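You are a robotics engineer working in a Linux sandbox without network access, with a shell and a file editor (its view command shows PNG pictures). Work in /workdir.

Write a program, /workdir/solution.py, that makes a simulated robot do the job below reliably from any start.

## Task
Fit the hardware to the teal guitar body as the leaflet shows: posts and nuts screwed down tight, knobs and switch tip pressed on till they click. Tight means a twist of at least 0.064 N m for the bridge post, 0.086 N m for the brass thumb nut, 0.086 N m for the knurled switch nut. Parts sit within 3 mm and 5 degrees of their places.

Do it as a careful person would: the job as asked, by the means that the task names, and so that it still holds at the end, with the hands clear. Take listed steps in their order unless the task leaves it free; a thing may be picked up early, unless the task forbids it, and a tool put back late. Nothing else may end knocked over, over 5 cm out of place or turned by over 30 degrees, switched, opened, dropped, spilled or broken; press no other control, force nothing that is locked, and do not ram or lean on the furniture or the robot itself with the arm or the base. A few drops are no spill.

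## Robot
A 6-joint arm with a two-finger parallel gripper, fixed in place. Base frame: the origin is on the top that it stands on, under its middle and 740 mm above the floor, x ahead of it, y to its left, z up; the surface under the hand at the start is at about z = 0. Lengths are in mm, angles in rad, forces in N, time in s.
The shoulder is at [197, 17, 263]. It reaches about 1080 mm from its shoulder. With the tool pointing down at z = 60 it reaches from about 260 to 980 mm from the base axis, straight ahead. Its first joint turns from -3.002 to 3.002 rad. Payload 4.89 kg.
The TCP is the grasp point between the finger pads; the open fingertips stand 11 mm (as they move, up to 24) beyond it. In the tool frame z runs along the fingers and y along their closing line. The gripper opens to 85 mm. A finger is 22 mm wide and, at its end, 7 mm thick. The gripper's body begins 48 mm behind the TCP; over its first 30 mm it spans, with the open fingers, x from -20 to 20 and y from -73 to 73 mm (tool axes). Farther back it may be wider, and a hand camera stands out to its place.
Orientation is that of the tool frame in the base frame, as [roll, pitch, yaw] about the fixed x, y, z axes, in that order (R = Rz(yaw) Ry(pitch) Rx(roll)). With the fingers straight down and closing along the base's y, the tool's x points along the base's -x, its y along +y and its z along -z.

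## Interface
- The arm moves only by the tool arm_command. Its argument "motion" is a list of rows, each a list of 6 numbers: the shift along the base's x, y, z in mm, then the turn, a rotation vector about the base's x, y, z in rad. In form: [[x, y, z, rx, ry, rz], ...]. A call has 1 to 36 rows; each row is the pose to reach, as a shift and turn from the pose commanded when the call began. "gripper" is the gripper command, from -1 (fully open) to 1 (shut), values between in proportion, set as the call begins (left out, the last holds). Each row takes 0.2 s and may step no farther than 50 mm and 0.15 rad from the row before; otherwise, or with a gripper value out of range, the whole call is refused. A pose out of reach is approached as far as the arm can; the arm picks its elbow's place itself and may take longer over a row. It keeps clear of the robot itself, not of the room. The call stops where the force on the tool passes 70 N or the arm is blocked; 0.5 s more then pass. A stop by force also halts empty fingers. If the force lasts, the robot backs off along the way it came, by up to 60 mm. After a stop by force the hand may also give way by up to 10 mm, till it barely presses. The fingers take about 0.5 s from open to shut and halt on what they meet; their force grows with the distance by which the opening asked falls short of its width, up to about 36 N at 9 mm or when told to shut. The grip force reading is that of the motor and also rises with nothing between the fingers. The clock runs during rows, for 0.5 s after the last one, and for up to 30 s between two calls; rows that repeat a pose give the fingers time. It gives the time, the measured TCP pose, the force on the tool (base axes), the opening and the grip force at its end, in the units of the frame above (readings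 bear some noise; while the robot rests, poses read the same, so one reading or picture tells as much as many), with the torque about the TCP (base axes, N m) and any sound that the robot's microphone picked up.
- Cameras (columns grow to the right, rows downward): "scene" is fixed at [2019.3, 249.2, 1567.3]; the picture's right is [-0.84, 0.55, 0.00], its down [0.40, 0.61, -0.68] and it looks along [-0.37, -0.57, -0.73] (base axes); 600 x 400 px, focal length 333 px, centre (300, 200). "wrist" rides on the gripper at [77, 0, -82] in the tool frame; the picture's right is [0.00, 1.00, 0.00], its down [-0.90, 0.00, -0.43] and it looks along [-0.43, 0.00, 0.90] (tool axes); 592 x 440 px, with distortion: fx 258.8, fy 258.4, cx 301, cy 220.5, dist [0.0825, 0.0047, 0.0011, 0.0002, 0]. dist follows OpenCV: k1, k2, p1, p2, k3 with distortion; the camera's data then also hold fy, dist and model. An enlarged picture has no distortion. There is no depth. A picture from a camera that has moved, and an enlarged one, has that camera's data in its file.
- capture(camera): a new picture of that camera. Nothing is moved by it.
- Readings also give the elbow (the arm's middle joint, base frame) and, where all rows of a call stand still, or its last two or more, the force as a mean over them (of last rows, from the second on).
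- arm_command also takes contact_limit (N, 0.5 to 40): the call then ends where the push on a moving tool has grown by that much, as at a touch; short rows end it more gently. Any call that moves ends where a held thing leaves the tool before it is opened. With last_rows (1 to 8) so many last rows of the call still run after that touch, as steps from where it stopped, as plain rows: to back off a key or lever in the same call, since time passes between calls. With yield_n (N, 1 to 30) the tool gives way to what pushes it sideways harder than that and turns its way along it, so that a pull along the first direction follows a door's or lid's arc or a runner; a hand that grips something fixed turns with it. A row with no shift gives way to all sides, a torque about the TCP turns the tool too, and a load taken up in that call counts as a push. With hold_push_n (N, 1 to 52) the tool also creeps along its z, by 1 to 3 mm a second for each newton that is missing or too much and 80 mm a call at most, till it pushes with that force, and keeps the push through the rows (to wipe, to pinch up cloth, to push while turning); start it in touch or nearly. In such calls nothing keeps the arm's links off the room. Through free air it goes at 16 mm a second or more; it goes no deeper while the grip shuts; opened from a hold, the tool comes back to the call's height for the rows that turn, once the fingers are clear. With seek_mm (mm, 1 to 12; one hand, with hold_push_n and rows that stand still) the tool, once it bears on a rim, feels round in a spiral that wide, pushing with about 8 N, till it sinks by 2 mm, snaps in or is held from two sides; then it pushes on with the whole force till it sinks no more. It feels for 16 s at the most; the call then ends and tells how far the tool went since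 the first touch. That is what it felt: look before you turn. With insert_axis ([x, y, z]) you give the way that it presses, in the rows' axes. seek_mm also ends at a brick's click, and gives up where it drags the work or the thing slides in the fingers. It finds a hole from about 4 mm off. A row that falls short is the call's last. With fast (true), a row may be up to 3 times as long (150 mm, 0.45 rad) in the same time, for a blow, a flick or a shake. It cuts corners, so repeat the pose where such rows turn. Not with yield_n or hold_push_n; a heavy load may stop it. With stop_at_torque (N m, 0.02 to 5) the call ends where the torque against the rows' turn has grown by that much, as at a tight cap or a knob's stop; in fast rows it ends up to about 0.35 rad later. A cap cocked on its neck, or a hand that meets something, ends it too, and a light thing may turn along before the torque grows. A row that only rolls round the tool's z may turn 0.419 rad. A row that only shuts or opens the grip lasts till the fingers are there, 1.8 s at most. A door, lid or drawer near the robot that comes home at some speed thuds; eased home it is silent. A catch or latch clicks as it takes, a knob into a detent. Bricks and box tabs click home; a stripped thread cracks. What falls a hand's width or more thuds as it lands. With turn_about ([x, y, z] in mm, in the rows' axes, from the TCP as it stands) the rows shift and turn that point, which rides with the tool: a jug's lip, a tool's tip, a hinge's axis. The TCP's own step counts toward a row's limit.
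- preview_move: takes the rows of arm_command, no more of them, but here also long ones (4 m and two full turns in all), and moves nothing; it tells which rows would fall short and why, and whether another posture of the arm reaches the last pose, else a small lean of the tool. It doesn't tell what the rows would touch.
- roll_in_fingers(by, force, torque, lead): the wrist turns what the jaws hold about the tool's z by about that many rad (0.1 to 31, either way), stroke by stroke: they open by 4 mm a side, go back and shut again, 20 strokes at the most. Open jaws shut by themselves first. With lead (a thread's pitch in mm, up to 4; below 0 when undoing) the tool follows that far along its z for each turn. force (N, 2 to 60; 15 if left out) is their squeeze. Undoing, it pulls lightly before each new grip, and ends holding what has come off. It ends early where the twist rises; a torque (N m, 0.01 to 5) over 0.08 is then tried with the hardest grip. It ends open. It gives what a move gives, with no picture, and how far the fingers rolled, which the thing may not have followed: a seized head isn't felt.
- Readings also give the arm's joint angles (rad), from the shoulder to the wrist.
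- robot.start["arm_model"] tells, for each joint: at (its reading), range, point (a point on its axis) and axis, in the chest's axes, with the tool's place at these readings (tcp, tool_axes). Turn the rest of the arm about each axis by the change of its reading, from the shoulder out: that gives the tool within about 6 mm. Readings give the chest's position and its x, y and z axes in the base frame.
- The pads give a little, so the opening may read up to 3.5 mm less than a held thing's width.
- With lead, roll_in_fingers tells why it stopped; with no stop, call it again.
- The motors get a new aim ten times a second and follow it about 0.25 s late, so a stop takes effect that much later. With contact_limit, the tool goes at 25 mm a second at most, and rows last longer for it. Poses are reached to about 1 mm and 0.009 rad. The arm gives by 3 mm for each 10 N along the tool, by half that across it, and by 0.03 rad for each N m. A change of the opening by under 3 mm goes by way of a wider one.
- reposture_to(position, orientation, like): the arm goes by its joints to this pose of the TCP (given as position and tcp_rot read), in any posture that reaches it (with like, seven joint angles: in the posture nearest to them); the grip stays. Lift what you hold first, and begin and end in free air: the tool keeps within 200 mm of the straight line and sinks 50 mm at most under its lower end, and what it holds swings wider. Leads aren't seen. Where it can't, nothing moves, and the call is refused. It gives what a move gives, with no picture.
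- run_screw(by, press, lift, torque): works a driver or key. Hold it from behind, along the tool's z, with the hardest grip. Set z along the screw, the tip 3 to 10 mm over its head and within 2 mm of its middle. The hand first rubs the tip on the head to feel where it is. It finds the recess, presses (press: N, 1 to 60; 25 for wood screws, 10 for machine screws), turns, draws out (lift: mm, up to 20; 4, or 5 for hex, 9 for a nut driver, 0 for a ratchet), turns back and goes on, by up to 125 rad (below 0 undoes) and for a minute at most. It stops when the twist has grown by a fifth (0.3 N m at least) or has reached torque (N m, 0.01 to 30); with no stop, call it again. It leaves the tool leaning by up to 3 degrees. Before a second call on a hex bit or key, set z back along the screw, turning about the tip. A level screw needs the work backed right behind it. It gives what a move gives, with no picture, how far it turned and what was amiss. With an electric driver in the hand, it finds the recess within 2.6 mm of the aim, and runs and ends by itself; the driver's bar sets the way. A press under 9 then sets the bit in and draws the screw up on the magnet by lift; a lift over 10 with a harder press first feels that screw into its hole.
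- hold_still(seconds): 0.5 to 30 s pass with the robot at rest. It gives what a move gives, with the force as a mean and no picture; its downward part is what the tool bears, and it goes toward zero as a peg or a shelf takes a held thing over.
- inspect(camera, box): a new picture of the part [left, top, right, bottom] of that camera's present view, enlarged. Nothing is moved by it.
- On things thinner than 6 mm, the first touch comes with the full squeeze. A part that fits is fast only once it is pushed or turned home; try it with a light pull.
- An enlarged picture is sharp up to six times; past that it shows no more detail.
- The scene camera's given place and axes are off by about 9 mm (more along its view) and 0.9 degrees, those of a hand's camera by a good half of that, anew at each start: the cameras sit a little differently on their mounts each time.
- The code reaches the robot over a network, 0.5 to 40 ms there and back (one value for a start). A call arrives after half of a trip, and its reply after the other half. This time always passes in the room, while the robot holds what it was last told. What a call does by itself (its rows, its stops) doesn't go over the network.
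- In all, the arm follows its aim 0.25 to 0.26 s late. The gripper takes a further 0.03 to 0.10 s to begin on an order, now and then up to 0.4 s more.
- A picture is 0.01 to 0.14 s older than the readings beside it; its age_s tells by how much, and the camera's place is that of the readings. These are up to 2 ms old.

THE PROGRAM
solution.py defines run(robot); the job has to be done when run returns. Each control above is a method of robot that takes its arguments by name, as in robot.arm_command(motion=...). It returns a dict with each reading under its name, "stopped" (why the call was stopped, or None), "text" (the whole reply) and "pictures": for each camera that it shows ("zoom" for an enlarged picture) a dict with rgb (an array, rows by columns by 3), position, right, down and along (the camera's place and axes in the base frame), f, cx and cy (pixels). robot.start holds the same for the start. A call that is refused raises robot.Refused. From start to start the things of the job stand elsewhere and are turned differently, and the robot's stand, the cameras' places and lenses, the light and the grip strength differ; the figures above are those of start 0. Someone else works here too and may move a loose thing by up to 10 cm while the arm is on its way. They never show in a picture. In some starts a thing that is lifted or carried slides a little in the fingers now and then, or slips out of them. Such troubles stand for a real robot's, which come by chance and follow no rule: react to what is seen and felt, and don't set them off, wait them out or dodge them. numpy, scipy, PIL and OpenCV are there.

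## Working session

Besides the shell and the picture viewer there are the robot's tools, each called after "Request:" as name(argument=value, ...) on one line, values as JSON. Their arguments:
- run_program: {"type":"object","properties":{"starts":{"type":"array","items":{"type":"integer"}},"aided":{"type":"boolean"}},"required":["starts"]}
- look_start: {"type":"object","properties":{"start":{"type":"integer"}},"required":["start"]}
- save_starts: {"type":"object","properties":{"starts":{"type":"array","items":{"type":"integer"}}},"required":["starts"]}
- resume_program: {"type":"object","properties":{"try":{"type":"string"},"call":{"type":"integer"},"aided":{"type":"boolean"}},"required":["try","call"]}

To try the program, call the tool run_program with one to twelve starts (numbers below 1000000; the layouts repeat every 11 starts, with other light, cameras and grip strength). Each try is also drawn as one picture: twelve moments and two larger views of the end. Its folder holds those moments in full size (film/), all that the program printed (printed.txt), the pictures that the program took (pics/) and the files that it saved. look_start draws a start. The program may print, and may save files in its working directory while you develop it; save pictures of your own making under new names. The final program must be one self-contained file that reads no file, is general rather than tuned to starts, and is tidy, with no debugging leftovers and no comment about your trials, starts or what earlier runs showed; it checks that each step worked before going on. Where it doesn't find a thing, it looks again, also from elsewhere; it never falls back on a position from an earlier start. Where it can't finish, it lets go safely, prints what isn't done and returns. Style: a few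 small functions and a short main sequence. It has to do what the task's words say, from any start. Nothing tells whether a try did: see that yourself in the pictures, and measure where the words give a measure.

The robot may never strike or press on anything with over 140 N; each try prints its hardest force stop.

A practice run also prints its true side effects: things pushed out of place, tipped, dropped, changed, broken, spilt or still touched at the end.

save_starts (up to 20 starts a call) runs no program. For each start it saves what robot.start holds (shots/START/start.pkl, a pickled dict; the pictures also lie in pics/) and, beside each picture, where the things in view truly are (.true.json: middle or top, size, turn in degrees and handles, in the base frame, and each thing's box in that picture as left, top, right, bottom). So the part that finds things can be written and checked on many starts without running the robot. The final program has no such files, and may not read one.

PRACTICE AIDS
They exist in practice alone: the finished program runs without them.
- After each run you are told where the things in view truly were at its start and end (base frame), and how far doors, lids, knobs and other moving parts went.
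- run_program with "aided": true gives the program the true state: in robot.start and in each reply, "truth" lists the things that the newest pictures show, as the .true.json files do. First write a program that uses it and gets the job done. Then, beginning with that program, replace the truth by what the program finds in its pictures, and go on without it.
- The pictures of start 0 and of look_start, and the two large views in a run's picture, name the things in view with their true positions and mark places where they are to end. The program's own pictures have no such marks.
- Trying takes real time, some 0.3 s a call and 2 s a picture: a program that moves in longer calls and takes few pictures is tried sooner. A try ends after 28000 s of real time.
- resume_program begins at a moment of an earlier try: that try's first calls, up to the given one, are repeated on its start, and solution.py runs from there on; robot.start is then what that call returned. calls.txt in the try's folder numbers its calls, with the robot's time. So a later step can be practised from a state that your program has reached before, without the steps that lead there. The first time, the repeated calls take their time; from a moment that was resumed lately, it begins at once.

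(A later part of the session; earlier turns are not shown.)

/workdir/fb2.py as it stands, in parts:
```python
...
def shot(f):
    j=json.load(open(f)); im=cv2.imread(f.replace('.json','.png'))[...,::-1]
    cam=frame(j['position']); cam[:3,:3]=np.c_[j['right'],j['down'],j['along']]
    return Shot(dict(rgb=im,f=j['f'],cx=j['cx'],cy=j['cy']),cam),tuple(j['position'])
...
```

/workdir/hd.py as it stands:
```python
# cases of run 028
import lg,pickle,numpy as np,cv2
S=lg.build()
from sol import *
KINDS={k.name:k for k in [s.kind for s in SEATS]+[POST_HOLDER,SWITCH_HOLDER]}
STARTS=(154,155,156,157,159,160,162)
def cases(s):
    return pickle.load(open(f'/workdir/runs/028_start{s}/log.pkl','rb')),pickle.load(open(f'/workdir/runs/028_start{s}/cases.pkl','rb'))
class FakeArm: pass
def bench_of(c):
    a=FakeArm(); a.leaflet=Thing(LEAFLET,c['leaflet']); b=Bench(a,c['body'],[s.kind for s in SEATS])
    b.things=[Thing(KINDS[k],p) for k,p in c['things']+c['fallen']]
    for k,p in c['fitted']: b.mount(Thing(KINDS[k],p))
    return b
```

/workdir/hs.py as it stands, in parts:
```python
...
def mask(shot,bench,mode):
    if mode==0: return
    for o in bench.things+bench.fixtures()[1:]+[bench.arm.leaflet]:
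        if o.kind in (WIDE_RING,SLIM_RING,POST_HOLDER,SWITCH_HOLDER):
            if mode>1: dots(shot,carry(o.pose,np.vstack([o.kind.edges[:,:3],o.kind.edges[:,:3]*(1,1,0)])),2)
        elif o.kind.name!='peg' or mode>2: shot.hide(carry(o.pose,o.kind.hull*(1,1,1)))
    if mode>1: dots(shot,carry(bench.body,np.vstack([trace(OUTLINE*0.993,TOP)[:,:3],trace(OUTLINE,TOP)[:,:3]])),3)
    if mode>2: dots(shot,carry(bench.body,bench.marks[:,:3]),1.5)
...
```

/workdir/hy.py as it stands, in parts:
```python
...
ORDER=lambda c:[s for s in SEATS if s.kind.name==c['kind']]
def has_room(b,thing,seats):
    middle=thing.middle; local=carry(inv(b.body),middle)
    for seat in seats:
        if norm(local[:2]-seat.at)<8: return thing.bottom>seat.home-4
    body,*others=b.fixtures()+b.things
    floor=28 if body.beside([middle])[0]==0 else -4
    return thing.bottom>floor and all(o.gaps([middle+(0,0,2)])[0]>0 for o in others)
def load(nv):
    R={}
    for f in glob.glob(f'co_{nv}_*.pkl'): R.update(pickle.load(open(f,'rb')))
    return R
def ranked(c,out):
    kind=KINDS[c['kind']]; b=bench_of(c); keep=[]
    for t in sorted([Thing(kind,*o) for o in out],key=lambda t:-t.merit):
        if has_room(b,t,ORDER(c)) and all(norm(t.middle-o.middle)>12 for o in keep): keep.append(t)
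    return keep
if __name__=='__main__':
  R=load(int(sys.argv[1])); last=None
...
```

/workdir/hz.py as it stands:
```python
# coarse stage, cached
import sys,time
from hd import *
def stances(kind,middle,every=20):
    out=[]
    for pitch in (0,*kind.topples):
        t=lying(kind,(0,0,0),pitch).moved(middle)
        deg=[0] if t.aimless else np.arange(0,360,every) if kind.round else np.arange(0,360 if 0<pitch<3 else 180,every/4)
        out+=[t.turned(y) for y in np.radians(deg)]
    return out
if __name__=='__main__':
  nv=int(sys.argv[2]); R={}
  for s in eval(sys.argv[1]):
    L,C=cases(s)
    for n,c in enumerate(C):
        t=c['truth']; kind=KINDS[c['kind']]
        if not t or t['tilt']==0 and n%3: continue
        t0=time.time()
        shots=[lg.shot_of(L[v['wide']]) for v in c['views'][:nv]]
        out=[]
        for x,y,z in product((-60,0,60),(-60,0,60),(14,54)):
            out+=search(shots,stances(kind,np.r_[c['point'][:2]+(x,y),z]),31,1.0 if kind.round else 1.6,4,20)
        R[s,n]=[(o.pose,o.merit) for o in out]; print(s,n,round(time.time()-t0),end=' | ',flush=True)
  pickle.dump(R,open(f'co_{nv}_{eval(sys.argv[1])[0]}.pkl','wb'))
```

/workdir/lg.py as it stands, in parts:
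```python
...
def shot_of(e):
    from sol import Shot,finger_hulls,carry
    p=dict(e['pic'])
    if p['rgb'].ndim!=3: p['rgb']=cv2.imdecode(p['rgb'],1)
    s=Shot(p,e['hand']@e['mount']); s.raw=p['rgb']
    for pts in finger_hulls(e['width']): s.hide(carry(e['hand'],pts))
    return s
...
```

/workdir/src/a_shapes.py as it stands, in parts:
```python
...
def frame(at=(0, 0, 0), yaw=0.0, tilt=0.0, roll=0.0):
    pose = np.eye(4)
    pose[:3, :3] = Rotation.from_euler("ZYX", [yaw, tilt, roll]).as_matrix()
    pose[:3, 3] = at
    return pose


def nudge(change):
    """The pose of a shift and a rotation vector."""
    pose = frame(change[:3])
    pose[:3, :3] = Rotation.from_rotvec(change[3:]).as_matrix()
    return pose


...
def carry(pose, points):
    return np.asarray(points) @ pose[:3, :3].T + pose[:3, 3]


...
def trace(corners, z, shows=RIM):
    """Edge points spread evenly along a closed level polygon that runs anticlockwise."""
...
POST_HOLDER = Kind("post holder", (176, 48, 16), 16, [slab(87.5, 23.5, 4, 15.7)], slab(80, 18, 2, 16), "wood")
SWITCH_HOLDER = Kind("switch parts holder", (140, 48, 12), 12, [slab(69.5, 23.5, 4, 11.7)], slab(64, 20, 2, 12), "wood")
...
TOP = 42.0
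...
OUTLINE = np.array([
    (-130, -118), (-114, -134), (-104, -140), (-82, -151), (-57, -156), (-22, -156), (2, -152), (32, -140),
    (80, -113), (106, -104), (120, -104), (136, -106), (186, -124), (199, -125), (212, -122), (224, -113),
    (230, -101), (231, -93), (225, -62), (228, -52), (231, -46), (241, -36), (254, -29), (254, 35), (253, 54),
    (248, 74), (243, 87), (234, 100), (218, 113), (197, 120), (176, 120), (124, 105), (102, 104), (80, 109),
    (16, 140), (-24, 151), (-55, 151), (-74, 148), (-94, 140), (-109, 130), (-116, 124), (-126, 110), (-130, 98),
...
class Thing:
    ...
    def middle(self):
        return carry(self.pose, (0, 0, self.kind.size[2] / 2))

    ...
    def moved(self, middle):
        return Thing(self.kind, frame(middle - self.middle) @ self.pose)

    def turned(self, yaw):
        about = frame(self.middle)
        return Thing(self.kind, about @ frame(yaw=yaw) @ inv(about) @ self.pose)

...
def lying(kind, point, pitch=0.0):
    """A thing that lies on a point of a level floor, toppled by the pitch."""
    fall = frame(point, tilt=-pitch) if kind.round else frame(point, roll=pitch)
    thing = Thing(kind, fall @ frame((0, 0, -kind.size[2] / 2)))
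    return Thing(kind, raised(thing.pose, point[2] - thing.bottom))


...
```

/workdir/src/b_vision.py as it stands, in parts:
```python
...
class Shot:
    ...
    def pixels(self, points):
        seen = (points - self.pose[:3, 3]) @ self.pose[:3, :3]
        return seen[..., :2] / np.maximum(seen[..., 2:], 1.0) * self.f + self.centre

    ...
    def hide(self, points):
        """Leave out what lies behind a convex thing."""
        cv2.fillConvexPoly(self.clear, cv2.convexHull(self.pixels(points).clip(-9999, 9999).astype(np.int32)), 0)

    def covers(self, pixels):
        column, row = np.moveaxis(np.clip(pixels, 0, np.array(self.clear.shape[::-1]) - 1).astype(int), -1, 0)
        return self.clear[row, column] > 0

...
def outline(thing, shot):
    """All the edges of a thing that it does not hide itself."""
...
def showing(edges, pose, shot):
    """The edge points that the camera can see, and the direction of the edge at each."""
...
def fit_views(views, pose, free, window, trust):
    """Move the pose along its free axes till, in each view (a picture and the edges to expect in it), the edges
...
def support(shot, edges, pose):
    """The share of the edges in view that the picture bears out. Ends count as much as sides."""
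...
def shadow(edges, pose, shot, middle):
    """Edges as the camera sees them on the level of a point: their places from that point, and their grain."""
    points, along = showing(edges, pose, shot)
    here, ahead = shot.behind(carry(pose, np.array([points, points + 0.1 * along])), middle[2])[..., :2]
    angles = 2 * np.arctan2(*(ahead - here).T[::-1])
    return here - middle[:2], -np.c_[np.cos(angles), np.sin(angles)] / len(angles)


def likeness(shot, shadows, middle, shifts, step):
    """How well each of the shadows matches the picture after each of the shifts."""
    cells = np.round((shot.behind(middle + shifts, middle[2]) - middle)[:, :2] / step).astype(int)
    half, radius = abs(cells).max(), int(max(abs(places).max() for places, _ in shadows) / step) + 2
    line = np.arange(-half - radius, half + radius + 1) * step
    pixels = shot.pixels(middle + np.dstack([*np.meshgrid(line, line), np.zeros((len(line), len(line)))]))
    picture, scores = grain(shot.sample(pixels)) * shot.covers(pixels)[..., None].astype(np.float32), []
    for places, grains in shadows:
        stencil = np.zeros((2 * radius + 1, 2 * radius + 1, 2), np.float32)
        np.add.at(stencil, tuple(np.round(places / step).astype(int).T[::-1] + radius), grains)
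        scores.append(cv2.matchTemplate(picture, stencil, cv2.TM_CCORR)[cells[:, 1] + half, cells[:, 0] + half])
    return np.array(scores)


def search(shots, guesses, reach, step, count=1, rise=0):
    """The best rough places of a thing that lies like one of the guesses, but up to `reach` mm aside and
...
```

View /workdir/v/a.png

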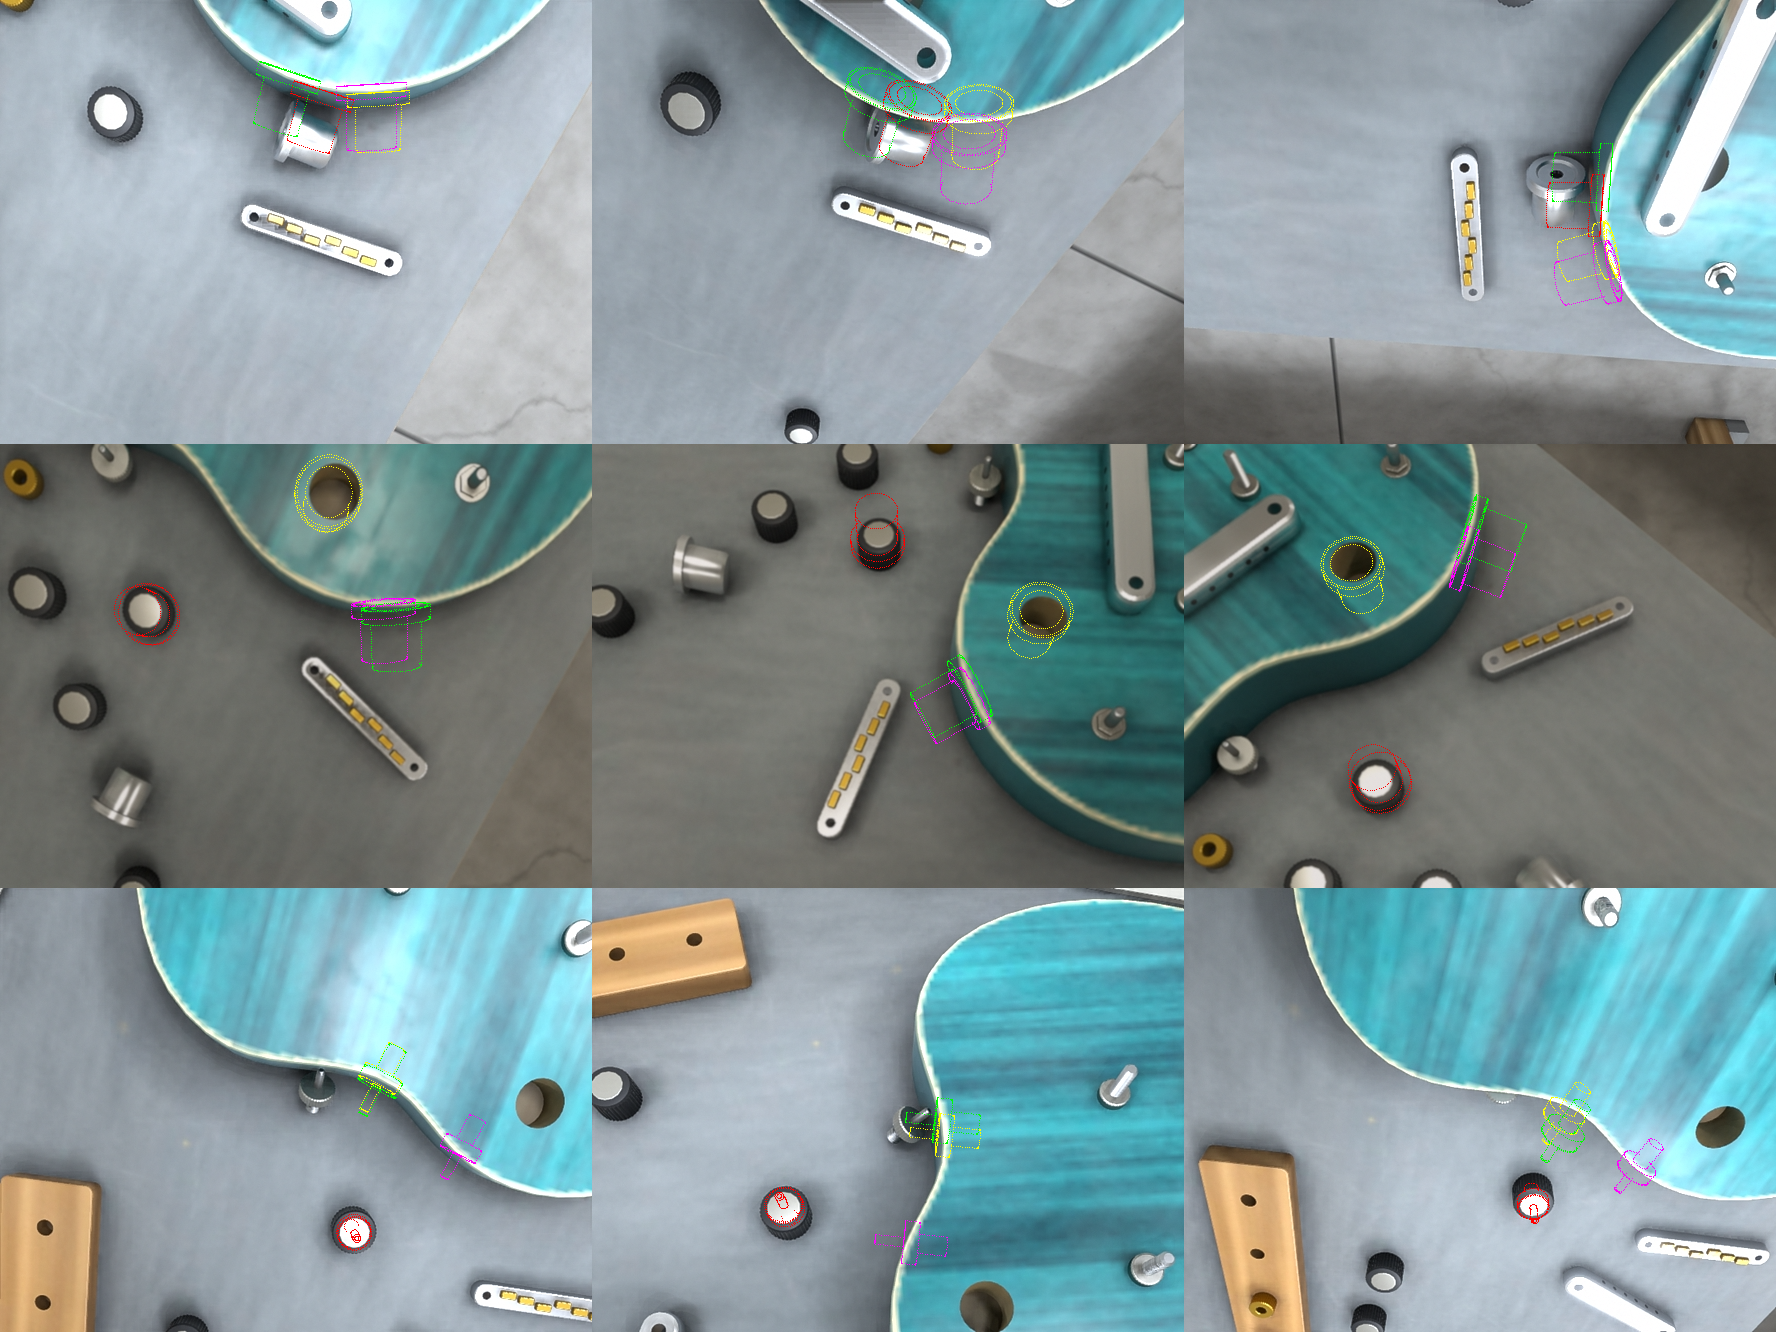

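```bash
cd /workdir && python - <<'E'
s=open('src/b_vision.py').read()
s=s.replace("return here - middle[:2], -np.c_[np.cos(angles), np.sin(angles)] / len(angles)","return here - middle[:2], -np.c_[np.cos(angles), np.sin(angles)]")
s=s.replace("""        np.add.at(stencil, tuple(np.round(places / step).astype(int).T[::-1] + radius), grains)
        scores.append(cv2.matchTemplate(picture, stencil, cv2.TM_CCORR)[cells[:, 1] + half, cells[:, 0] + half])
""","""        stencil[tuple(np.round(places / step).astype(int).T[::-1] + radius)] = grains
        match = cv2.matchTemplate(picture, stencil / np.sum(stencil ** 2), cv2.TM_CCORR)
        scores.append(match[cells[:, 1] + half, cells[:, 0] + half])
""")
s=s.replace('''    def covers(self''','''    def strike(self, points, width):
        """Leave out a closed line, so many pixels wide."""
        cv2.polylines(self.clear, [self.pixels(points).clip(-9999, 9999).astype(np.int32)], True, 0, width)

    def covers(self''')
open('src/b_vision.py','w').write(s)
s=open('hz.py').read()
s=s.replace("        out=[]\n        for x,y,z","        b=bench_of(c)\n        for sh in shots: mask(sh,b,kind)\n        out=[]\n        for x,y,z")
s=s.replace("if __name__","""def mask(shot,b,kind):
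    shot.strike(carry(b.body,trace(OUTLINE*0.997,TOP)[:,:3]),int(6*shot.f/300))
    for o in b.things:
        if o.kind not in (POST_HOLDER,SWITCH_HOLDER): shot.hide(carry(o.pose,o.kind.hull))
if __name__""")
s=s.replace("t['tilt']==0 and n%3","t['tilt']==0 and n%6")
open('hz.py','w').write(s)
E
export OMP_NUM_THREADS=1 OPENBLAS_NUM_THREADS=1; rm co_*.pkl
(timeout 3000 python hz.py "(154,155,156)" 4 > o1.txt 2>&1 &) ; timeout 3000 python hz.py "(157,159,160,162)" 4 > o2.txt 2>&1; python hy.py 4
```

```text
154 0 bridge post          0 rank [0] 0.57 0 [-0.  0. -2.] false [0.19 0.17 0.16]
154 1 bridge post         37 rank [3] 0.15 120 [-0. -1. -2.] false [0.18 0.16 0.16]
154 4 jack cup            79 rank [0] 0.34 79 [-0. -5. -1.] false [0.28 0.25 0.22]
154 6 switch nut           0 rank [0] 0.8 0 [-1.  0. -2.] false [0.47 0.38 0.38]
154 7 slim white pickup  180 rank [0] 0.79 180 [-0. -2. -1.] false [0.47 0.38 0.34]
154 8 switch tip          90 rank [0] 0.56 90 [-1.  0.  0.] false [0.36 0.3  0.28]
154 9 control knob        90 rank [0] 0.65 90 [ 0. -1.  0.] false [0.27 0.25 0.22]
154 10 wide pickup ring    18 rank [0] 0.6 0 [ 0.  1. -2.] false [0.47 0.46 0.34]
154 11 slim pickup ring   162 rank [0] 0.64 0 [ 0. -1. -0.] false [0.4  0.35 0.35]
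155 0 bridge post         65 rank [0] 0.34 67 [ 0.  1. -1.] false [0.21 0.16 0.16]
155 3 jack cup            46 rank [] false [0.4  0.37 0.24]
155 4 saddle bridge       90 rank [9] 0.31 90 [-5.  3.  2.] false [0.35 0.34 0.33]
155 6 slim white pickup   44 rank [0] 0.63 180 [ 2. -3. -3.] false [0.5  0.46 0.35]
156 0 bridge post          0 rank [0] 0.56 0 [ 0. -1.  1.] false [0.35 0.16 0.15]
156 2 tailpiece          180 rank [0] 0.75 0 [ 0.  0. -1.] false [0.48 0.35 0.35]
156 4 jack cup            79 rank [] false [0.39 0.24 0.23]
156 6 slim white pickup    0 rank [0] 0.77 180 [-1. -1. -1.] false [0.42 0.35 0.33]
157 0 bridge post          0 rank [0] 0.38 0 [ 1. -1. -1.] false [0.24 0.17 0.15]
157 4 jack cup            79 rank [0] 0.39 79 [-1. -0.  1.] false [0.24 0.22 0.22]
157 5 saddle bridge      180 rank [0] 0.68 180 [2. 0. 2.] false [0.46 0.45 0.44]
157 6 switch nut           0 rank [0] 0.81 0 [-0. -1. -2.] false [0.36 0.35 0.35]
157 8 switch tip          90 rank [0] 0.56 90 [-0.  1.  0.] false [0.41 0.37 0.32]
157 11 black pickup        15 rank [0] 0.28 0 [-0.  2. -4.] false [0.23 0.18 0.16]
159 0 bridge post         65 rank [0] 0.36 67 [-0. -0. -1.] false [0.3  0.22 0.19]
159 1 bridge post         90 rank [0] 0.28 90 [-1.  0.  1.] false [0.19 0.16 0.16]
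159 2 tailpiece           90 rank [0] 0.67 90 [-0.  1. -1.] false [0.58 0.5  0.47]
159 4 jack cup            79 rank [0] 0.47 79 [0. 0. 1.] false [0.27 0.19 0.18]
159 6 switch nut         180 rank [0] 0.77 0 [ 0.  1. -2.] false [0.5  0.37 0.35]
159 7 slim white pickup   90 rank [0] 0.74 90 [ 1.  1. -1.] false [0.5  0.48 0.39]
159 8 switch tip          54 rank [0] 0.39 90 [ 2.  0. -3.] false [0.27 0.27 0.26]
159 9 control knob        24 rank [0] 0.49 0 [ 2.  1. -2.] false [0.31 0.28 0.28]
159 10 wide pickup ring    16 rank [0] 0.63 0 [ 1.  1. -2.] false [0.44 0.33 0.33]
160 0 bridge post          0 rank [0] 0.57 0 [-0.  1. -1.] false [0.24 0.22 0.18]
160 6 switch nut           0 rank [0] 0.76 0 [ 0. -0. -2.] false [0.43 0.37 0.36]
160 10 wide pickup ring    10 rank [0] 0.55 0 [-1.  0. -3.] false [0.26 0.23 0.23]
162 0 bridge post          0 rank [0] 0.38 0 [ 1.  0. -1.] false [0.25 0.17 0.16]
162 4 saddle bridge        3 rank [0] 0.61 180 [ 1.  0. -3.] false [0.5  0.45 0.44]
162 6 slim white pickup    0 rank [0] 0.76 180 [1. 0. 0.] false [0.52 0.38 0.37]
162 9 slim pickup ring    50 rank [] false [0.43 0.4  0.35]
```

```bash
cd /workdir && cat > hr.py <<'E'
import sys,time
from hy import *
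from hz import mask,stances
def wobbles(thing,by):
    """A thing as it is and turned a little each way, so that its ends move by so many mm."""
    length,width,height=thing.kind.size
    about=frame((0,0,height/2)); angles=2*by/np.array([np.hypot(width,height),np.hypot(length,height),length])
    return [Thing(thing.kind,thing.pose@about@nudge(np.r_[0,0,0,angles*turn])@inv(about)) for turn in product((0,-1,1),(0,-1,1),(0,) if thing.kind.round else (0,-1,1))]
def refine(shots,lead):
    kind=lead.kind; step=0.5 if kind.round else 0.9; out=[]
    for pitch in (0,*kind.topples):
        t=lying(kind,(0,0,0),pitch).moved(lead.middle)
        if kind.round: G=[t.turned(y) for y in ([0] if t.aimless else np.radians(np.arange(0,360,20)))]
        else: G=[t.turned(np.arctan2(lead.pose[1,0],lead.pose[0,0])+y) for y in (0,np.pi)]
        th=search(shots,G,10,step,1,10)[0]; m0=th.merit
        for by in (6,4,2.5,1.2):
            th=search(shots,wobbles(th,by),by+1,step,1,2*step*np.ceil(by/2/step))[0]
        views=[(s,outline(th,s)) for s in shots]
        pose,_=fit_views(views,th.pose,range(6),1.0,5.0)
        T=Thing(kind,pose); sh=[support(s,outline(T,s),pose) for s in shots]
        cnt=np.mean([len(showing(outline(T,s),pose,s)[0]) for s in shots])
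        out.append((T,m0,th.merit,np.mean(sh),cnt))
    return out
def tile_for(L,v,p):
    c=[lg.shot_of(L[i]) for i in v['tiles']+[v['wide']]]
    return min(c,key=lambda s:abs(s.pixels(p)/(296,220)-1).max())
if __name__=='__main__':
  R=load(4)
  for s in eval(sys.argv[1]):
    L,C=cases(s)
    for n,c in enumerate(C):
        if (s,n) not in R: continue
        t=c['truth']; kind=KINDS[c['kind']]; m=np.array(t['centre'],float); K=ranked(c,R[s,n]); b=bench_of(c)
        tol=12; t0=time.time()
        true=[r for r in K if norm(r.middle-m)<tol][:1]; fa=[r for r in K if norm(r.middle-m)>=tol][:2]
        print(s,n,kind.name,t['tilt'])
        for r in true+fa:
            shots=[lg.shot_of(L[v['close']]) if r in true else tile_for(L,v,r.middle) for v in c['views']]
            for sh in shots: mask(sh,b,kind)
            o=refine(shots,r)
            print('   T' if r in true else '    ',' | '.join(f"{np.degrees(np.arccos(np.clip(T.pose[2,2],-1,1))):3.0f} {a:.2f} {bb:.2f} s{sh:.2f} n{cnt:.0f} d{norm(T.middle-m):.0f}{'' if has_room(b,T,ORDER(c)) else 'X'}" for T,a,bb,sh,cnt in o),flush=True)
E
export OMP_NUM_THREADS=1 OPENBLAS_NUM_THREADS=1
(timeout 3000 python hr.py "(154,155,156)" > o1.txt 2>&1 &) ; time timeout 3000 python hr.py "(157,159,160,162)" > o2.txt 2>&1; cat o1.txt o2.txt
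```

```text
154 0 bridge post 0
   T   0 0.65 0.65 s0.47 n272 d0 |  20 0.18 0.40 s0.33 n271 d2 | 132 0.17 0.24 s0.27 n224 d8 | 165 0.21 0.40 s0.32 n210 d1
      22 0.20 0.28 s0.22 n275 d76X |  39 0.15 0.25 s0.27 n276 d77 | 128 0.13 0.21 s0.26 n219 d76 | 138 0.16 0.25 s0.27 n217 d77
       4 0.35 0.37 s0.41 n269 d48X |  23 0.16 0.30 s0.36 n271 d47X |  81 0.13 0.18 s0.38 n280 d56X | 157 0.19 0.29 s0.38 n208 d47X
154 1 bridge post 37
   T  35 0.15 0.28 s0.44 n268 d1 |  65 0.13 0.13 s0.23 n288 d7 |  83 0.11 0.14 s0.20 n270 d17X | 137 0.15 0.24 s0.38 n220 d1
      11 0.08 0.11 s0.17 n270 d89 |  69 0.17 0.18 s0.27 n262 d92 | 114 0.13 0.17 s0.22 n263 d92 | 107 0.12 0.17 s0.24 n268 d94
      12 0.13 0.18 s0.17 n264 d137 |  67 0.16 0.21 s0.23 n268 d126 |  95 0.17 0.17 s0.26 n280 d134 | 107 0.12 0.23 s0.36 n285 d132
154 4 jack cup 79
   T  44 0.24 0.30 s0.33 n370 d9X |  80 0.30 0.39 s0.42 n360 d1 | 155 0.27 0.29 s0.31 n293 d8X
       9 0.17 0.24 s0.35 n372 d6X |  77 0.24 0.25 s0.36 n377 d9 | 172 0.21 0.25 s0.37 n305 d4X
      13 0.10 0.17 s0.39 n374 d74X |  86 0.22 0.23 s0.44 n342 d48 | 146 0.13 0.18 s0.39 n301 d65X
154 6 switch nut 0
   T   1 0.77 0.78 s0.51 n222 d1 | 162 0.28 0.73 s0.45 n123 d3X
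      72 0.09 0.39 s0.40 n199 d74 | 115 0.29 0.35 s0.44 n160 d83
      60 0.29 0.38 s0.37 n204 d74X | 120 0.37 0.44 s0.46 n177 d75X
154 7 slim white pickup 180
   T   0 0.59 0.61 s0.43 n592 d1 | 102 0.62 0.63 s0.43 n446 d0 | 180 0.79 0.80 s0.54 n372 d1
       1 0.47 0.59 s0.41 n591 d1 |  90 0.57 0.64 s0.41 n427 d2 | 178 0.65 0.78 s0.50 n372 d1
       1 0.28 0.59 s0.41 n592 d1 | 107 0.35 0.65 s0.41 n538 d3 | 179 0.38 0.79 s0.54 n372 d1
154 8 switch tip 90
   T  87 0.38 0.57 s0.71 n131 d1 |  87 0.57 0.57 s0.70 n130 d1
      20 0.28 0.30 s0.40 n132 d102 |  89 0.33 0.34 s0.35 n130 d95
      34 0.23 0.29 s0.30 n131 d75 | 108 0.26 0.31 s0.35 n134 d74
154 9 control knob 90
   T  36 0.36 0.41 s0.34 n201 d1 |  89 0.65 0.66 s0.52 n196 d1 | 164 0.42 0.49 s0.40 n153 d4
      11 0.37 0.37 s0.44 n201 d2 |  90 0.44 0.67 s0.59 n186 d0 | 162 0.36 0.49 s0.44 n153 d4
       8 0.34 0.37 s0.43 n200 d3 |  90 0.33 0.66 s0.60 n186 d0 | 163 0.40 0.50 s0.49 n153 d4
154 10 wide pickup ring 18
   T  18 0.59 0.81 s0.78 n572 d1
      18 0.56 0.83 s0.83 n572 d1
      15 0.45 0.45 s0.34 n572 d40
154 11 slim pickup ring 162
   T  19 0.61 0.69 s0.60 n439 d1
      18 0.47 0.70 s0.60 n439 d1
       3 0.32 0.33 s0.20 n439 d127
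155 0 bridge post 65
   T  30 0.11 0.15 s0.28 n266 d13X |  64 0.33 0.38 s0.46 n268 d0 |  66 0.14 0.14 s0.25 n273 d5 | 114 0.22 0.28 s0.42 n248 d1
      15 0.20 0.24 s0.19 n271 d150X |  27 0.20 0.23 s0.18 n267 d147X | 130 0.13 0.28 s0.21 n212 d152X | 143 0.23 0.29 s0.24 n211 d152X
      22 0.18 0.24 s0.20 n270 d125X |  27 0.15 0.21 s0.19 n267 d126X |  73 0.13 0.14 s0.20 n280 d130X | 151 0.15 0.23 s0.23 n207 d127
155 3 jack cup 46
   T  34 0.26 0.41 s0.33 n377 d4 | 100 0.22 0.24 s0.28 n325 d4 | 155 0.31 0.36 s0.35 n299 d4
      44 0.32 0.50 s0.53 n374 d1 |  91 0.22 0.24 s0.33 n361 d8 | 157 0.28 0.37 s0.47 n300 d3
      44 0.16 0.49 s0.55 n372 d1 |  47 0.20 0.55 s0.60 n373 d0 | 155 0.27 0.37 s0.47 n299 d5
155 4 saddle bridge 90
   T  19 0.36 0.38 s0.33 n563 d2X |  86 0.43 0.45 s0.52 n480 d3X | 164 0.38 0.40 s0.32 n405 d3X
       4 0.21 0.22 s0.08 n582 d96 |  82 0.25 0.28 s0.11 n509 d98 | 176 0.23 0.25 s0.12 n480 d99
       7 0.20 0.23 s0.19 n564 d102 | 102 0.23 0.28 s0.19 n444 d98 | 170 0.23 0.25 s0.20 n406 d104
155 6 slim white pickup 44
   T  44 0.39 0.73 s0.75 n591 d1 | 121 0.50 0.60 s0.41 n373 d1 | 136 0.50 0.79 s0.65 n373 d1
      24 0.30 0.29 s0.32 n604 d28 | 113 0.38 0.59 s0.53 n411 d2 | 173 0.40 0.42 s0.34 n374 d22
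      43 0.28 0.72 s0.87 n591 d1 | 122 0.44 0.61 s0.51 n373 d1 | 136 0.40 0.80 s0.77 n373 d1
156 0 bridge post 0
   T   1 0.57 0.59 s0.49 n270 d0 |  17 0.16 0.40 s0.32 n266 d1 |  91 0.16 0.17 s0.21 n284 d7 | 155 0.18 0.36 s0.25 n212 d5
       2 0.32 0.33 s0.33 n266 d53X |  28 0.14 0.25 s0.24 n267 d56X |  70 0.12 0.14 s0.28 n276 d57 | 161 0.14 0.27 s0.32 n210 d53
      12 0.11 0.12 s0.13 n266 d60 |  64 0.11 0.13 s0.22 n279 d49 |  70 0.10 0.11 s0.16 n288 d48 | 104 0.09 0.14 s0.18 n294 d57
156 2 tailpiece 180
   T   1 0.83 0.83 s0.44 n654 d0 | 112 0.60 0.61 s0.33 n503 d1
       4 0.73 0.82 s0.47 n670 d2 | 113 0.59 0.63 s0.40 n500 d1
       4 0.35 0.83 s0.46 n670 d2 |  21 0.37 0.75 s0.40 n628 d2
156 4 jack cup 79
   T  35 0.25 0.32 s0.29 n373 d14X |  78 0.33 0.45 s0.42 n325 d1 | 156 0.29 0.36 s0.28 n300 d1X
      20 0.25 0.26 s0.16 n374 d173X |  99 0.18 0.28 s0.29 n337 d181X | 173 0.29 0.31 s0.18 n302 d180X
      23 0.14 0.18 s0.18 n369 d182 |  75 0.16 0.19 s0.18 n376 d184 | 165 0.19 0.23 s0.17 n289 d181
156 6 slim white pickup 0
   T   1 0.65 0.72 s0.69 n593 d0 |  73 0.52 0.54 s0.25 n573 d2 | 177 0.74 0.79 s0.53 n384 d1
       6 0.26 0.52 s0.70 n597 d1 | 103 0.33 0.55 s0.42 n518 d1 | 172 0.42 0.64 s0.50 n386 d3
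       2 0.46 0.74 s0.83 n594 d0 |  70 0.40 0.56 s0.42 n575 d2 | 179 0.47 0.80 s0.73 n376 d0
157 0 bridge post 0
   T   1 0.43 0.42 s0.47 n272 d0 |  19 0.12 0.28 s0.30 n264 d1 |  88 0.15 0.16 s0.24 n298 d6 | 167 0.14 0.26 s0.32 n208 d1
       1 0.33 0.42 s0.57 n270 d0 |  18 0.12 0.30 s0.38 n264 d1 |  89 0.16 0.17 s0.33 n282 d8 | 166 0.13 0.26 s0.32 n211 d3
      13 0.13 0.16 s0.15 n266 d122X |  71 0.19 0.19 s0.27 n264 d118 |  92 0.16 0.17 s0.21 n272 d123X | 115 0.17 0.20 s0.29 n264 d112
157 4 jack cup 79
   T  31 0.26 0.28 s0.28 n373 d16X |  77 0.40 0.46 s0.46 n360 d0 | 152 0.28 0.34 s0.30 n314 d5X
      21 0.16 0.25 s0.36 n364 d8X |  80 0.20 0.42 s0.53 n361 d1 | 153 0.23 0.30 s0.41 n317 d7X
       6 0.07 0.13 s0.20 n370 d91X |  82 0.21 0.24 s0.50 n412 d90X | 171 0.13 0.16 s0.26 n300 d88X
157 5 saddle bridge 180
   T   3 0.64 0.76 s0.55 n567 d3 |  92 0.57 0.61 s0.33 n439 d3 | 170 0.67 0.77 s0.43 n484 d1
      45 0.36 0.41 s0.26 n544 d88 | 104 0.44 0.46 s0.30 n445 d90 | 168 0.40 0.44 s0.28 n461 d88
       5 0.46 0.74 s0.59 n567 d3 |  88 0.48 0.62 s0.44 n451 d2 | 170 0.52 0.75 s0.50 n485 d2
157 6 switch nut 0
   T   0 0.80 0.80 s0.56 n220 d1 | 170 0.28 0.70 s0.46 n134 d2
      31 0.18 0.19 s0.28 n216 d84X |  64 0.19 0.32 s0.45 n197 d84X
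      70 0.10 0.26 s0.34 n215 d59 |  93 0.36 0.38 s0.42 n196 d55
157 8 switch tip 90
   T  91 0.40 0.55 s0.67 n132 d1 |  92 0.57 0.58 s0.68 n133 d1
      22 0.21 0.27 s0.39 n132 d103X |  81 0.31 0.36 s0.48 n131 d104
      37 0.20 0.21 s0.27 n130 d90 |  83 0.26 0.30 s0.42 n130 d78
157 11 black pickup 15
   T  15 0.31 0.47 s0.69 n497 d1
       3 0.26 0.27 s0.46 n497 d69
       3 0.17 0.19 s0.26 n497 d58X
159 0 bridge post 65
   T  32 0.17 0.22 s0.39 n277 d12X |  64 0.37 0.45 s0.52 n271 d1 |  64 0.18 0.45 s0.52 n270 d1 | 114 0.30 0.32 s0.43 n242 d1
       3 0.27 0.31 s0.33 n267 d23X |  58 0.19 0.26 s0.33 n272 d24X | 119 0.16 0.23 s0.30 n224 d24X | 119 0.23 0.23 s0.32 n223 d24X
       6 0.25 0.31 s0.25 n270 d37X |  22 0.14 0.29 s0.29 n272 d32X |  92 0.14 0.14 s0.29 n258 d23 | 154 0.16 0.32 s0.31 n217 d34X
159 1 bridge post 90
   T  35 0.16 0.20 s0.38 n271 d9X |  91 0.16 0.18 s0.32 n269 d9 |  92 0.26 0.31 s0.47 n271 d1 | 130 0.19 0.23 s0.36 n223 d9X
       3 0.17 0.19 s0.38 n271 d7X |  46 0.15 0.19 s0.41 n271 d8 |  90 0.23 0.35 s0.51 n271 d1 | 114 0.16 0.19 s0.40 n240 d6
      21 0.15 0.15 s0.18 n264 d157 |  91 0.15 0.20 s0.26 n259 d158 |  74 0.16 0.16 s0.21 n267 d155 | 109 0.11 0.13 s0.23 n258 d157
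159 2 tailpiece 90
   T  37 0.44 0.53 s0.35 n648 d2 |  82 0.72 0.74 s0.41 n526 d2
      53 0.33 0.51 s0.35 n601 d13 | 100 0.46 0.56 s0.33 n527 d19
      53 0.34 0.50 s0.36 n601 d13 | 100 0.46 0.56 s0.33 n524 d19
159 4 jack cup 79
   T  31 0.28 0.36 s0.34 n384 d15X |  80 0.47 0.48 s0.46 n326 d1 | 160 0.29 0.36 s0.32 n311 d5
      26 0.20 0.30 s0.36 n376 d5X |  86 0.26 0.32 s0.32 n340 d11 | 160 0.25 0.34 s0.38 n307 d3X
      27 0.11 0.19 s0.32 n366 d70X |  71 0.16 0.18 s0.27 n366 d63X | 155 0.23 0.26 s0.34 n280 d66X
159 6 switch nut 180
   T   3 0.73 0.73 s0.42 n222 d1 | 162 0.27 0.70 s0.50 n126 d3X
      69 0.10 0.28 s0.33 n216 d119 | 105 0.28 0.33 s0.35 n177 d125
       3 0.18 0.24 s0.31 n222 d43X | 112 0.33 0.43 s0.52 n177 d40X
159 7 slim white pickup 90
   T  28 0.34 0.37 s0.21 n604 d3 |  90 0.79 0.78 s0.61 n482 d0 | 153 0.47 0.51 s0.30 n386 d3
      14 0.22 0.36 s0.27 n592 d0 |  90 0.56 0.80 s0.65 n555 d1 | 165 0.32 0.53 s0.39 n386 d1
       0 0.32 0.41 s0.36 n591 d50X |  91 0.47 0.53 s0.41 n536 d47X | 179 0.41 0.52 s0.41 n374 d50X
159 8 switch tip 54
   T  54 0.32 0.50 s0.60 n128 d0 |  54 0.36 0.50 s0.62 n130 d0
      25 0.31 0.36 s0.29 n130 d123 |  38 0.27 0.37 s0.31 n130 d132
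      62 0.24 0.26 s0.30 n130 d63X | 116 0.24 0.28 s0.31 n128 d62
159 9 control knob 24
   T  24 0.35 0.53 s0.48 n200 d1 | 113 0.27 0.29 s0.31 n164 d4 | 150 0.37 0.46 s0.48 n153 d2
      18 0.16 0.18 s0.24 n200 d23 |  98 0.22 0.26 s0.34 n180 d20 | 166 0.22 0.23 s0.29 n152 d25
      12 0.12 0.15 s0.28 n201 d68 |  82 0.22 0.31 s0.42 n188 d73 | 169 0.17 0.20 s0.27 n152 d68
159 10 wide pickup ring 16
   T  17 0.62 0.81 s0.54 n572 d0
      17 0.52 0.82 s0.77 n572 d0
      18 0.28 0.29 s0.27 n572 d47X
160 0 bridge post 0
   T   1 0.58 0.58 s0.43 n272 d1 |  20 0.20 0.36 s0.29 n268 d2 | 133 0.16 0.22 s0.23 n224 d1 | 163 0.17 0.33 s0.24 n211 d3
      16 0.22 0.27 s0.18 n271 d96X |  24 0.20 0.26 s0.17 n270 d95X | 133 0.16 0.26 s0.20 n216 d97X | 137 0.26 0.31 s0.23 n212 d98X
       6 0.29 0.33 s0.29 n267 d97X |  30 0.17 0.30 s0.31 n268 d98X |  92 0.12 0.12 s0.24 n244 d88 | 165 0.17 0.29 s0.27 n204 d95X
160 6 switch nut 0
   T   3 0.75 0.76 s0.50 n222 d1 | 168 0.29 0.68 s0.45 n123 d2X
       4 0.09 0.20 s0.21 n216 d83X |  89 0.29 0.32 s0.42 n221 d71
       9 0.14 0.16 s0.18 n216 d80X |  89 0.34 0.35 s0.47 n221 d79X
160 10 wide pickup ring 10
   T  10 0.52 0.63 s0.83 n572 d0
      10 0.29 0.66 s0.91 n572 d0
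      21 0.17 0.20 s0.21 n572 d89
162 0 bridge post 0
   T   1 0.40 0.40 s0.49 n272 d0 |  21 0.16 0.29 s0.29 n263 d2 |  42 0.12 0.24 s0.30 n266 d6 | 163 0.19 0.30 s0.35 n206 d1
       0 0.34 0.42 s0.59 n272 d0 |  21 0.15 0.32 s0.45 n268 d3 |  41 0.13 0.24 s0.37 n267 d5 | 161 0.19 0.30 s0.49 n205 d1
       9 0.20 0.20 s0.26 n270 d40X |  74 0.16 0.19 s0.34 n276 d36 |  94 0.19 0.21 s0.41 n259 d44 | 139 0.13 0.20 s0.27 n212 d44X
162 4 saddle bridge 3
   T   2 0.58 0.70 s0.47 n567 d1 |  89 0.55 0.60 s0.42 n509 d2 | 178 0.63 0.70 s0.47 n446 d3
       2 0.49 0.70 s0.59 n567 d1 |  97 0.52 0.60 s0.48 n438 d2 | 174 0.57 0.71 s0.50 n488 d4
       1 0.38 0.39 s0.35 n545 d61 |  54 0.39 0.42 s0.32 n544 d67 | 151 0.40 0.43 s0.27 n460 d65
162 6 slim white pickup 0
   T   2 0.66 0.69 s0.58 n599 d1 |  90 0.52 0.54 s0.36 n536 d3 | 179 0.76 0.80 s0.49 n398 d0
       2 0.45 0.73 s0.71 n599 d1 |  84 0.51 0.50 s0.43 n521 d2 | 179 0.62 0.81 s0.58 n398 d1
      50 0.22 0.37 s0.22 n591 d70X |  69 0.44 0.44 s0.38 n557 d71X | 172 0.32 0.38 s0.20 n399 d68X
162 9 slim pickup ring 50
      13 0.37 0.39 s0.29 n439 d34
      10 0.37 0.40 s0.33 n439 d24
real	5m7.232s
user	5m2.944s
sys	0m0.690s
```

```bash
cd /workdir && python - <<'E'
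s=open('hr.py').read()
s=s.replace("shots=[lg.shot_of(L[v['close']]) if r in true else tile_for(L,v,r.middle) for v in c['views']]","shots=[lg.shot_of(L[v['wide']]) for v in c['views']]")
s=s.replace("fa=[r for r in K if norm(r.middle-m)>=tol][:2]","fa=[r for r in K if norm(r.middle-m)>=tol+0.5*kind.size[0]][:2]")
s=s.replace("        print(s,n,kind.name,t['tilt'])\n","        print(f'{s} {n:2d} {kind.name:18s} {t[\"tilt\"]:3d}',end=' ')\n")
i=s.index("            print('   T'")
s=s[:i]+'''            o=sorted([x for x in o if has_room(b,x[0],ORDER(c))],key=lambda x:-x[2]-x[3])[:2 if r in true else 1]
            print('T' if r in true else '|| F',' | '.join(f"{np.degrees(np.arccos(np.clip(T.pose[2,2],-1,1))):3.0f} {bb:.2f}+{sh:.2f}={bb+sh:.2f} d{norm(T.middle-m):.1f}" for T,a,bb,sh,cnt in o),end=' ')
        print(flush=True)
'''
open('hr.py','w').write(s)
E
export OMP_NUM_THREADS=1 OPENBLAS_NUM_THREADS=1
(timeout 3000 python hr.py "(154,155,156)" > o1.txt 2>&1 &) ; time timeout 3000 python hr.py "(157,159,160,162)" > o2.txt 2>&1; cat o1.txt o2.txt
```

```text
154  0 bridge post          0 T   1 0.66+0.60=1.26 d0.4 | 169 0.42+0.42=0.85 d0.7 || F 138 0.25+0.32=0.57 d76.9 || F  
154  1 bridge post         37 T  36 0.25+0.54=0.79 d0.7 |  36 0.27+0.52=0.79 d0.6 || F  71 0.17+0.32=0.48 d91.8 || F 107 0.23+0.39=0.62 d131.5 
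154  4 jack cup            79 T  80 0.37+0.55=0.92 d1.3 || F  86 0.23+0.44=0.66 d47.7 || F  77 0.19+0.33=0.52 d58.0 
154  6 switch nut           0 T   2 0.81+0.60=1.40 d1.0 | 169 0.67+0.60=1.28 d1.4 || F  72 0.39+0.40=0.79 d73.9 || F  
154  7 slim white pickup  180 T 176 0.79+0.62=1.41 d1.4 |   1 0.60+0.58=1.18 d0.6 || F  90 0.24+0.25=0.50 d123.5 || F  96 0.22+0.27=0.49 d118.5 
154  8 switch tip          90 T  87 0.59+0.77=1.36 d0.9 |  88 0.59+0.73=1.32 d0.9 || F  77 0.31+0.48=0.78 d90.5 || F 107 0.32+0.44=0.76 d73.8 
154  9 control knob        90 T  90 0.66+0.60=1.26 d0.4 | 163 0.49+0.49=0.98 d3.8 || F  89 0.20+0.31=0.51 d33.5 || F  89 0.14+0.29=0.43 d42.0 
154 10 wide pickup ring    18 T  18 0.82+0.84=1.65 d0.6 || F   0 0.33+0.38=0.71 d103.2 || F   0 0.27+0.35=0.62 d110.9 
154 11 slim pickup ring   162 T  18 0.72+0.66=1.38 d0.6 || F   6 0.33+0.24=0.58 d126.3 || F   1 0.33+0.29=0.62 d156.7 
155  0 bridge post         65 T  65 0.40+0.52=0.92 d0.3 |  65 0.39+0.51=0.90 d0.3 || F  41 0.27+0.26=0.53 d146.4 || F 150 0.22+0.32=0.55 d126.8 
155  3 jack cup            46 T  43 0.50+0.54=1.04 d1.1 | 157 0.37+0.47=0.84 d2.7 || F 146 0.35+0.32=0.67 d21.3 || F  75 0.15+0.23=0.38 d82.1 
155  4 saddle bridge       90 T  86 0.46+0.59=1.05 d3.5 || F  87 0.27+0.20=0.47 d94.1 || F  91 0.26+0.31=0.57 d100.0 
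155  6 slim white pickup   44 T  43 0.73+0.87=1.60 d0.7 | 136 0.80+0.77=1.57 d0.7 || F   4 0.20+0.26=0.45 d113.1 || F 141 0.30+0.33=0.63 d91.5 
156  0 bridge post          0 T   1 0.63+0.57=1.20 d0.5 |  16 0.46+0.44=0.91 d0.9 || F 162 0.26+0.32=0.58 d52.8 || F 103 0.15+0.24=0.39 d57.5 
156  2 tailpiece          180 T   4 0.82+0.47=1.29 d1.7 | 113 0.63+0.40=1.03 d1.8 || F   0 0.37+0.37=0.74 d59.7 || F  69 0.29+0.29=0.58 d107.9 
156  4 jack cup            79 T  84 0.28+0.36=0.64 d7.6 || F  || F 165 0.25+0.26=0.51 d181.4 
156  6 slim white pickup    0 T   2 0.72+0.83=1.56 d0.5 | 179 0.79+0.72=1.52 d0.4 || F  || F 164 0.34+0.27=0.61 d33.9 
157  0 bridge post          0 T   1 0.43+0.57=0.99 d0.5 |  17 0.29+0.44=0.73 d1.1 || F 115 0.20+0.35=0.55 d112.1 || F  
157  4 jack cup            79 T  80 0.42+0.53=0.96 d0.5 || F  || F  
157  5 saddle bridge      180 T   5 0.73+0.59=1.33 d3.5 | 170 0.74+0.50=1.24 d1.6 || F  97 0.46+0.39=0.85 d90.5 || F  58 0.40+0.46=0.86 d115.1 
157  6 switch nut           0 T   2 0.83+0.55=1.38 d0.6 | 172 0.72+0.58=1.30 d1.5 || F  || F  93 0.38+0.42=0.80 d55.2 
157  8 switch tip          90 T  89 0.58+0.63=1.21 d1.2 |  87 0.56+0.64=1.20 d1.2 || F  89 0.33+0.54=0.88 d104.6 || F  98 0.27+0.43=0.70 d74.8 
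157 11 black pickup        15 T  15 0.48+0.74=1.22 d0.7 || F   4 0.26+0.58=0.84 d70.8 || F  
159  0 bridge post         65 T  65 0.46+0.61=1.06 d0.6 |  65 0.45+0.60=1.05 d0.6 || F  || F  92 0.14+0.29=0.43 d22.9 
159  1 bridge post         90 T  87 0.46+0.56=1.03 d0.4 |  90 0.35+0.51=0.86 d0.7 || F  91 0.20+0.28=0.48 d158.4 || F  53 0.15+0.38=0.53 d152.3 
159  2 tailpiece           90 T  83 0.73+0.46=1.19 d1.3 |  53 0.51+0.35=0.86 d13.1 || F  91 0.34+0.27=0.60 d85.8 || F  89 0.34+0.24=0.57 d93.1 
159  4 jack cup            79 T  80 0.49+0.58=1.06 d0.9 || F  || F 153 0.30+0.35=0.65 d19.0 
159  6 switch nut         180 T   2 0.79+0.47=1.26 d0.7 || F  72 0.29+0.42=0.71 d119.0 || F  
159  7 slim white pickup   90 T  89 0.80+0.68=1.49 d0.4 | 167 0.51+0.41=0.92 d2.1 || F 112 0.32+0.37=0.69 d60.6 || F 157 0.37+0.34=0.71 d54.3 
159  8 switch tip          54 T  53 0.55+0.66=1.21 d0.5 |  53 0.54+0.66=1.20 d0.5 || F  21 0.39+0.37=0.77 d122.4 || F 122 0.29+0.36=0.65 d62.0 
159  9 control knob        24 T  26 0.58+0.55=1.12 d0.6 | 150 0.48+0.57=1.06 d1.7 || F  82 0.32+0.48=0.80 d73.3 || F  94 0.29+0.47=0.76 d73.8 
159 10 wide pickup ring    16 T  17 0.83+0.77=1.60 d0.4 || F  15 0.30+0.33=0.63 d102.7 || F  15 0.28+0.38=0.66 d104.7 
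160  0 bridge post          0 T   1 0.64+0.59=1.23 d0.7 |  16 0.41+0.39=0.80 d1.2 || F  || F  
160  6 switch nut           0 T   2 0.78+0.55=1.33 d0.7 || F  89 0.34+0.50=0.85 d75.8 || F  
160 10 wide pickup ring    10 T  10 0.65+0.90=1.56 d0.2 || F  22 0.20+0.23=0.42 d89.1 || F  
162  0 bridge post          0 T   0 0.42+0.59=1.01 d0.2 | 161 0.30+0.47=0.77 d1.3 || F  94 0.21+0.41=0.61 d44.1 || F  67 0.14+0.33=0.46 d56.6 
162  4 saddle bridge        3 T   5 0.70+0.58=1.28 d1.1 | 175 0.69+0.51=1.20 d3.8 || F 129 0.43+0.43=0.86 d61.1 || F 129 0.43+0.43=0.86 d61.1 
162  6 slim white pickup    0 T   2 0.72+0.72=1.43 d0.7 | 179 0.81+0.59=1.40 d0.6 || F  || F  92 0.35+0.34=0.69 d91.8 
162  9 slim pickup ring    50 || F   7 0.31+0.25=0.57 d86.6 || F  32 0.35+0.24=0.59 d73.7 
real	4m53.673s
user	4m46.049s
sys	0m0.868s
```

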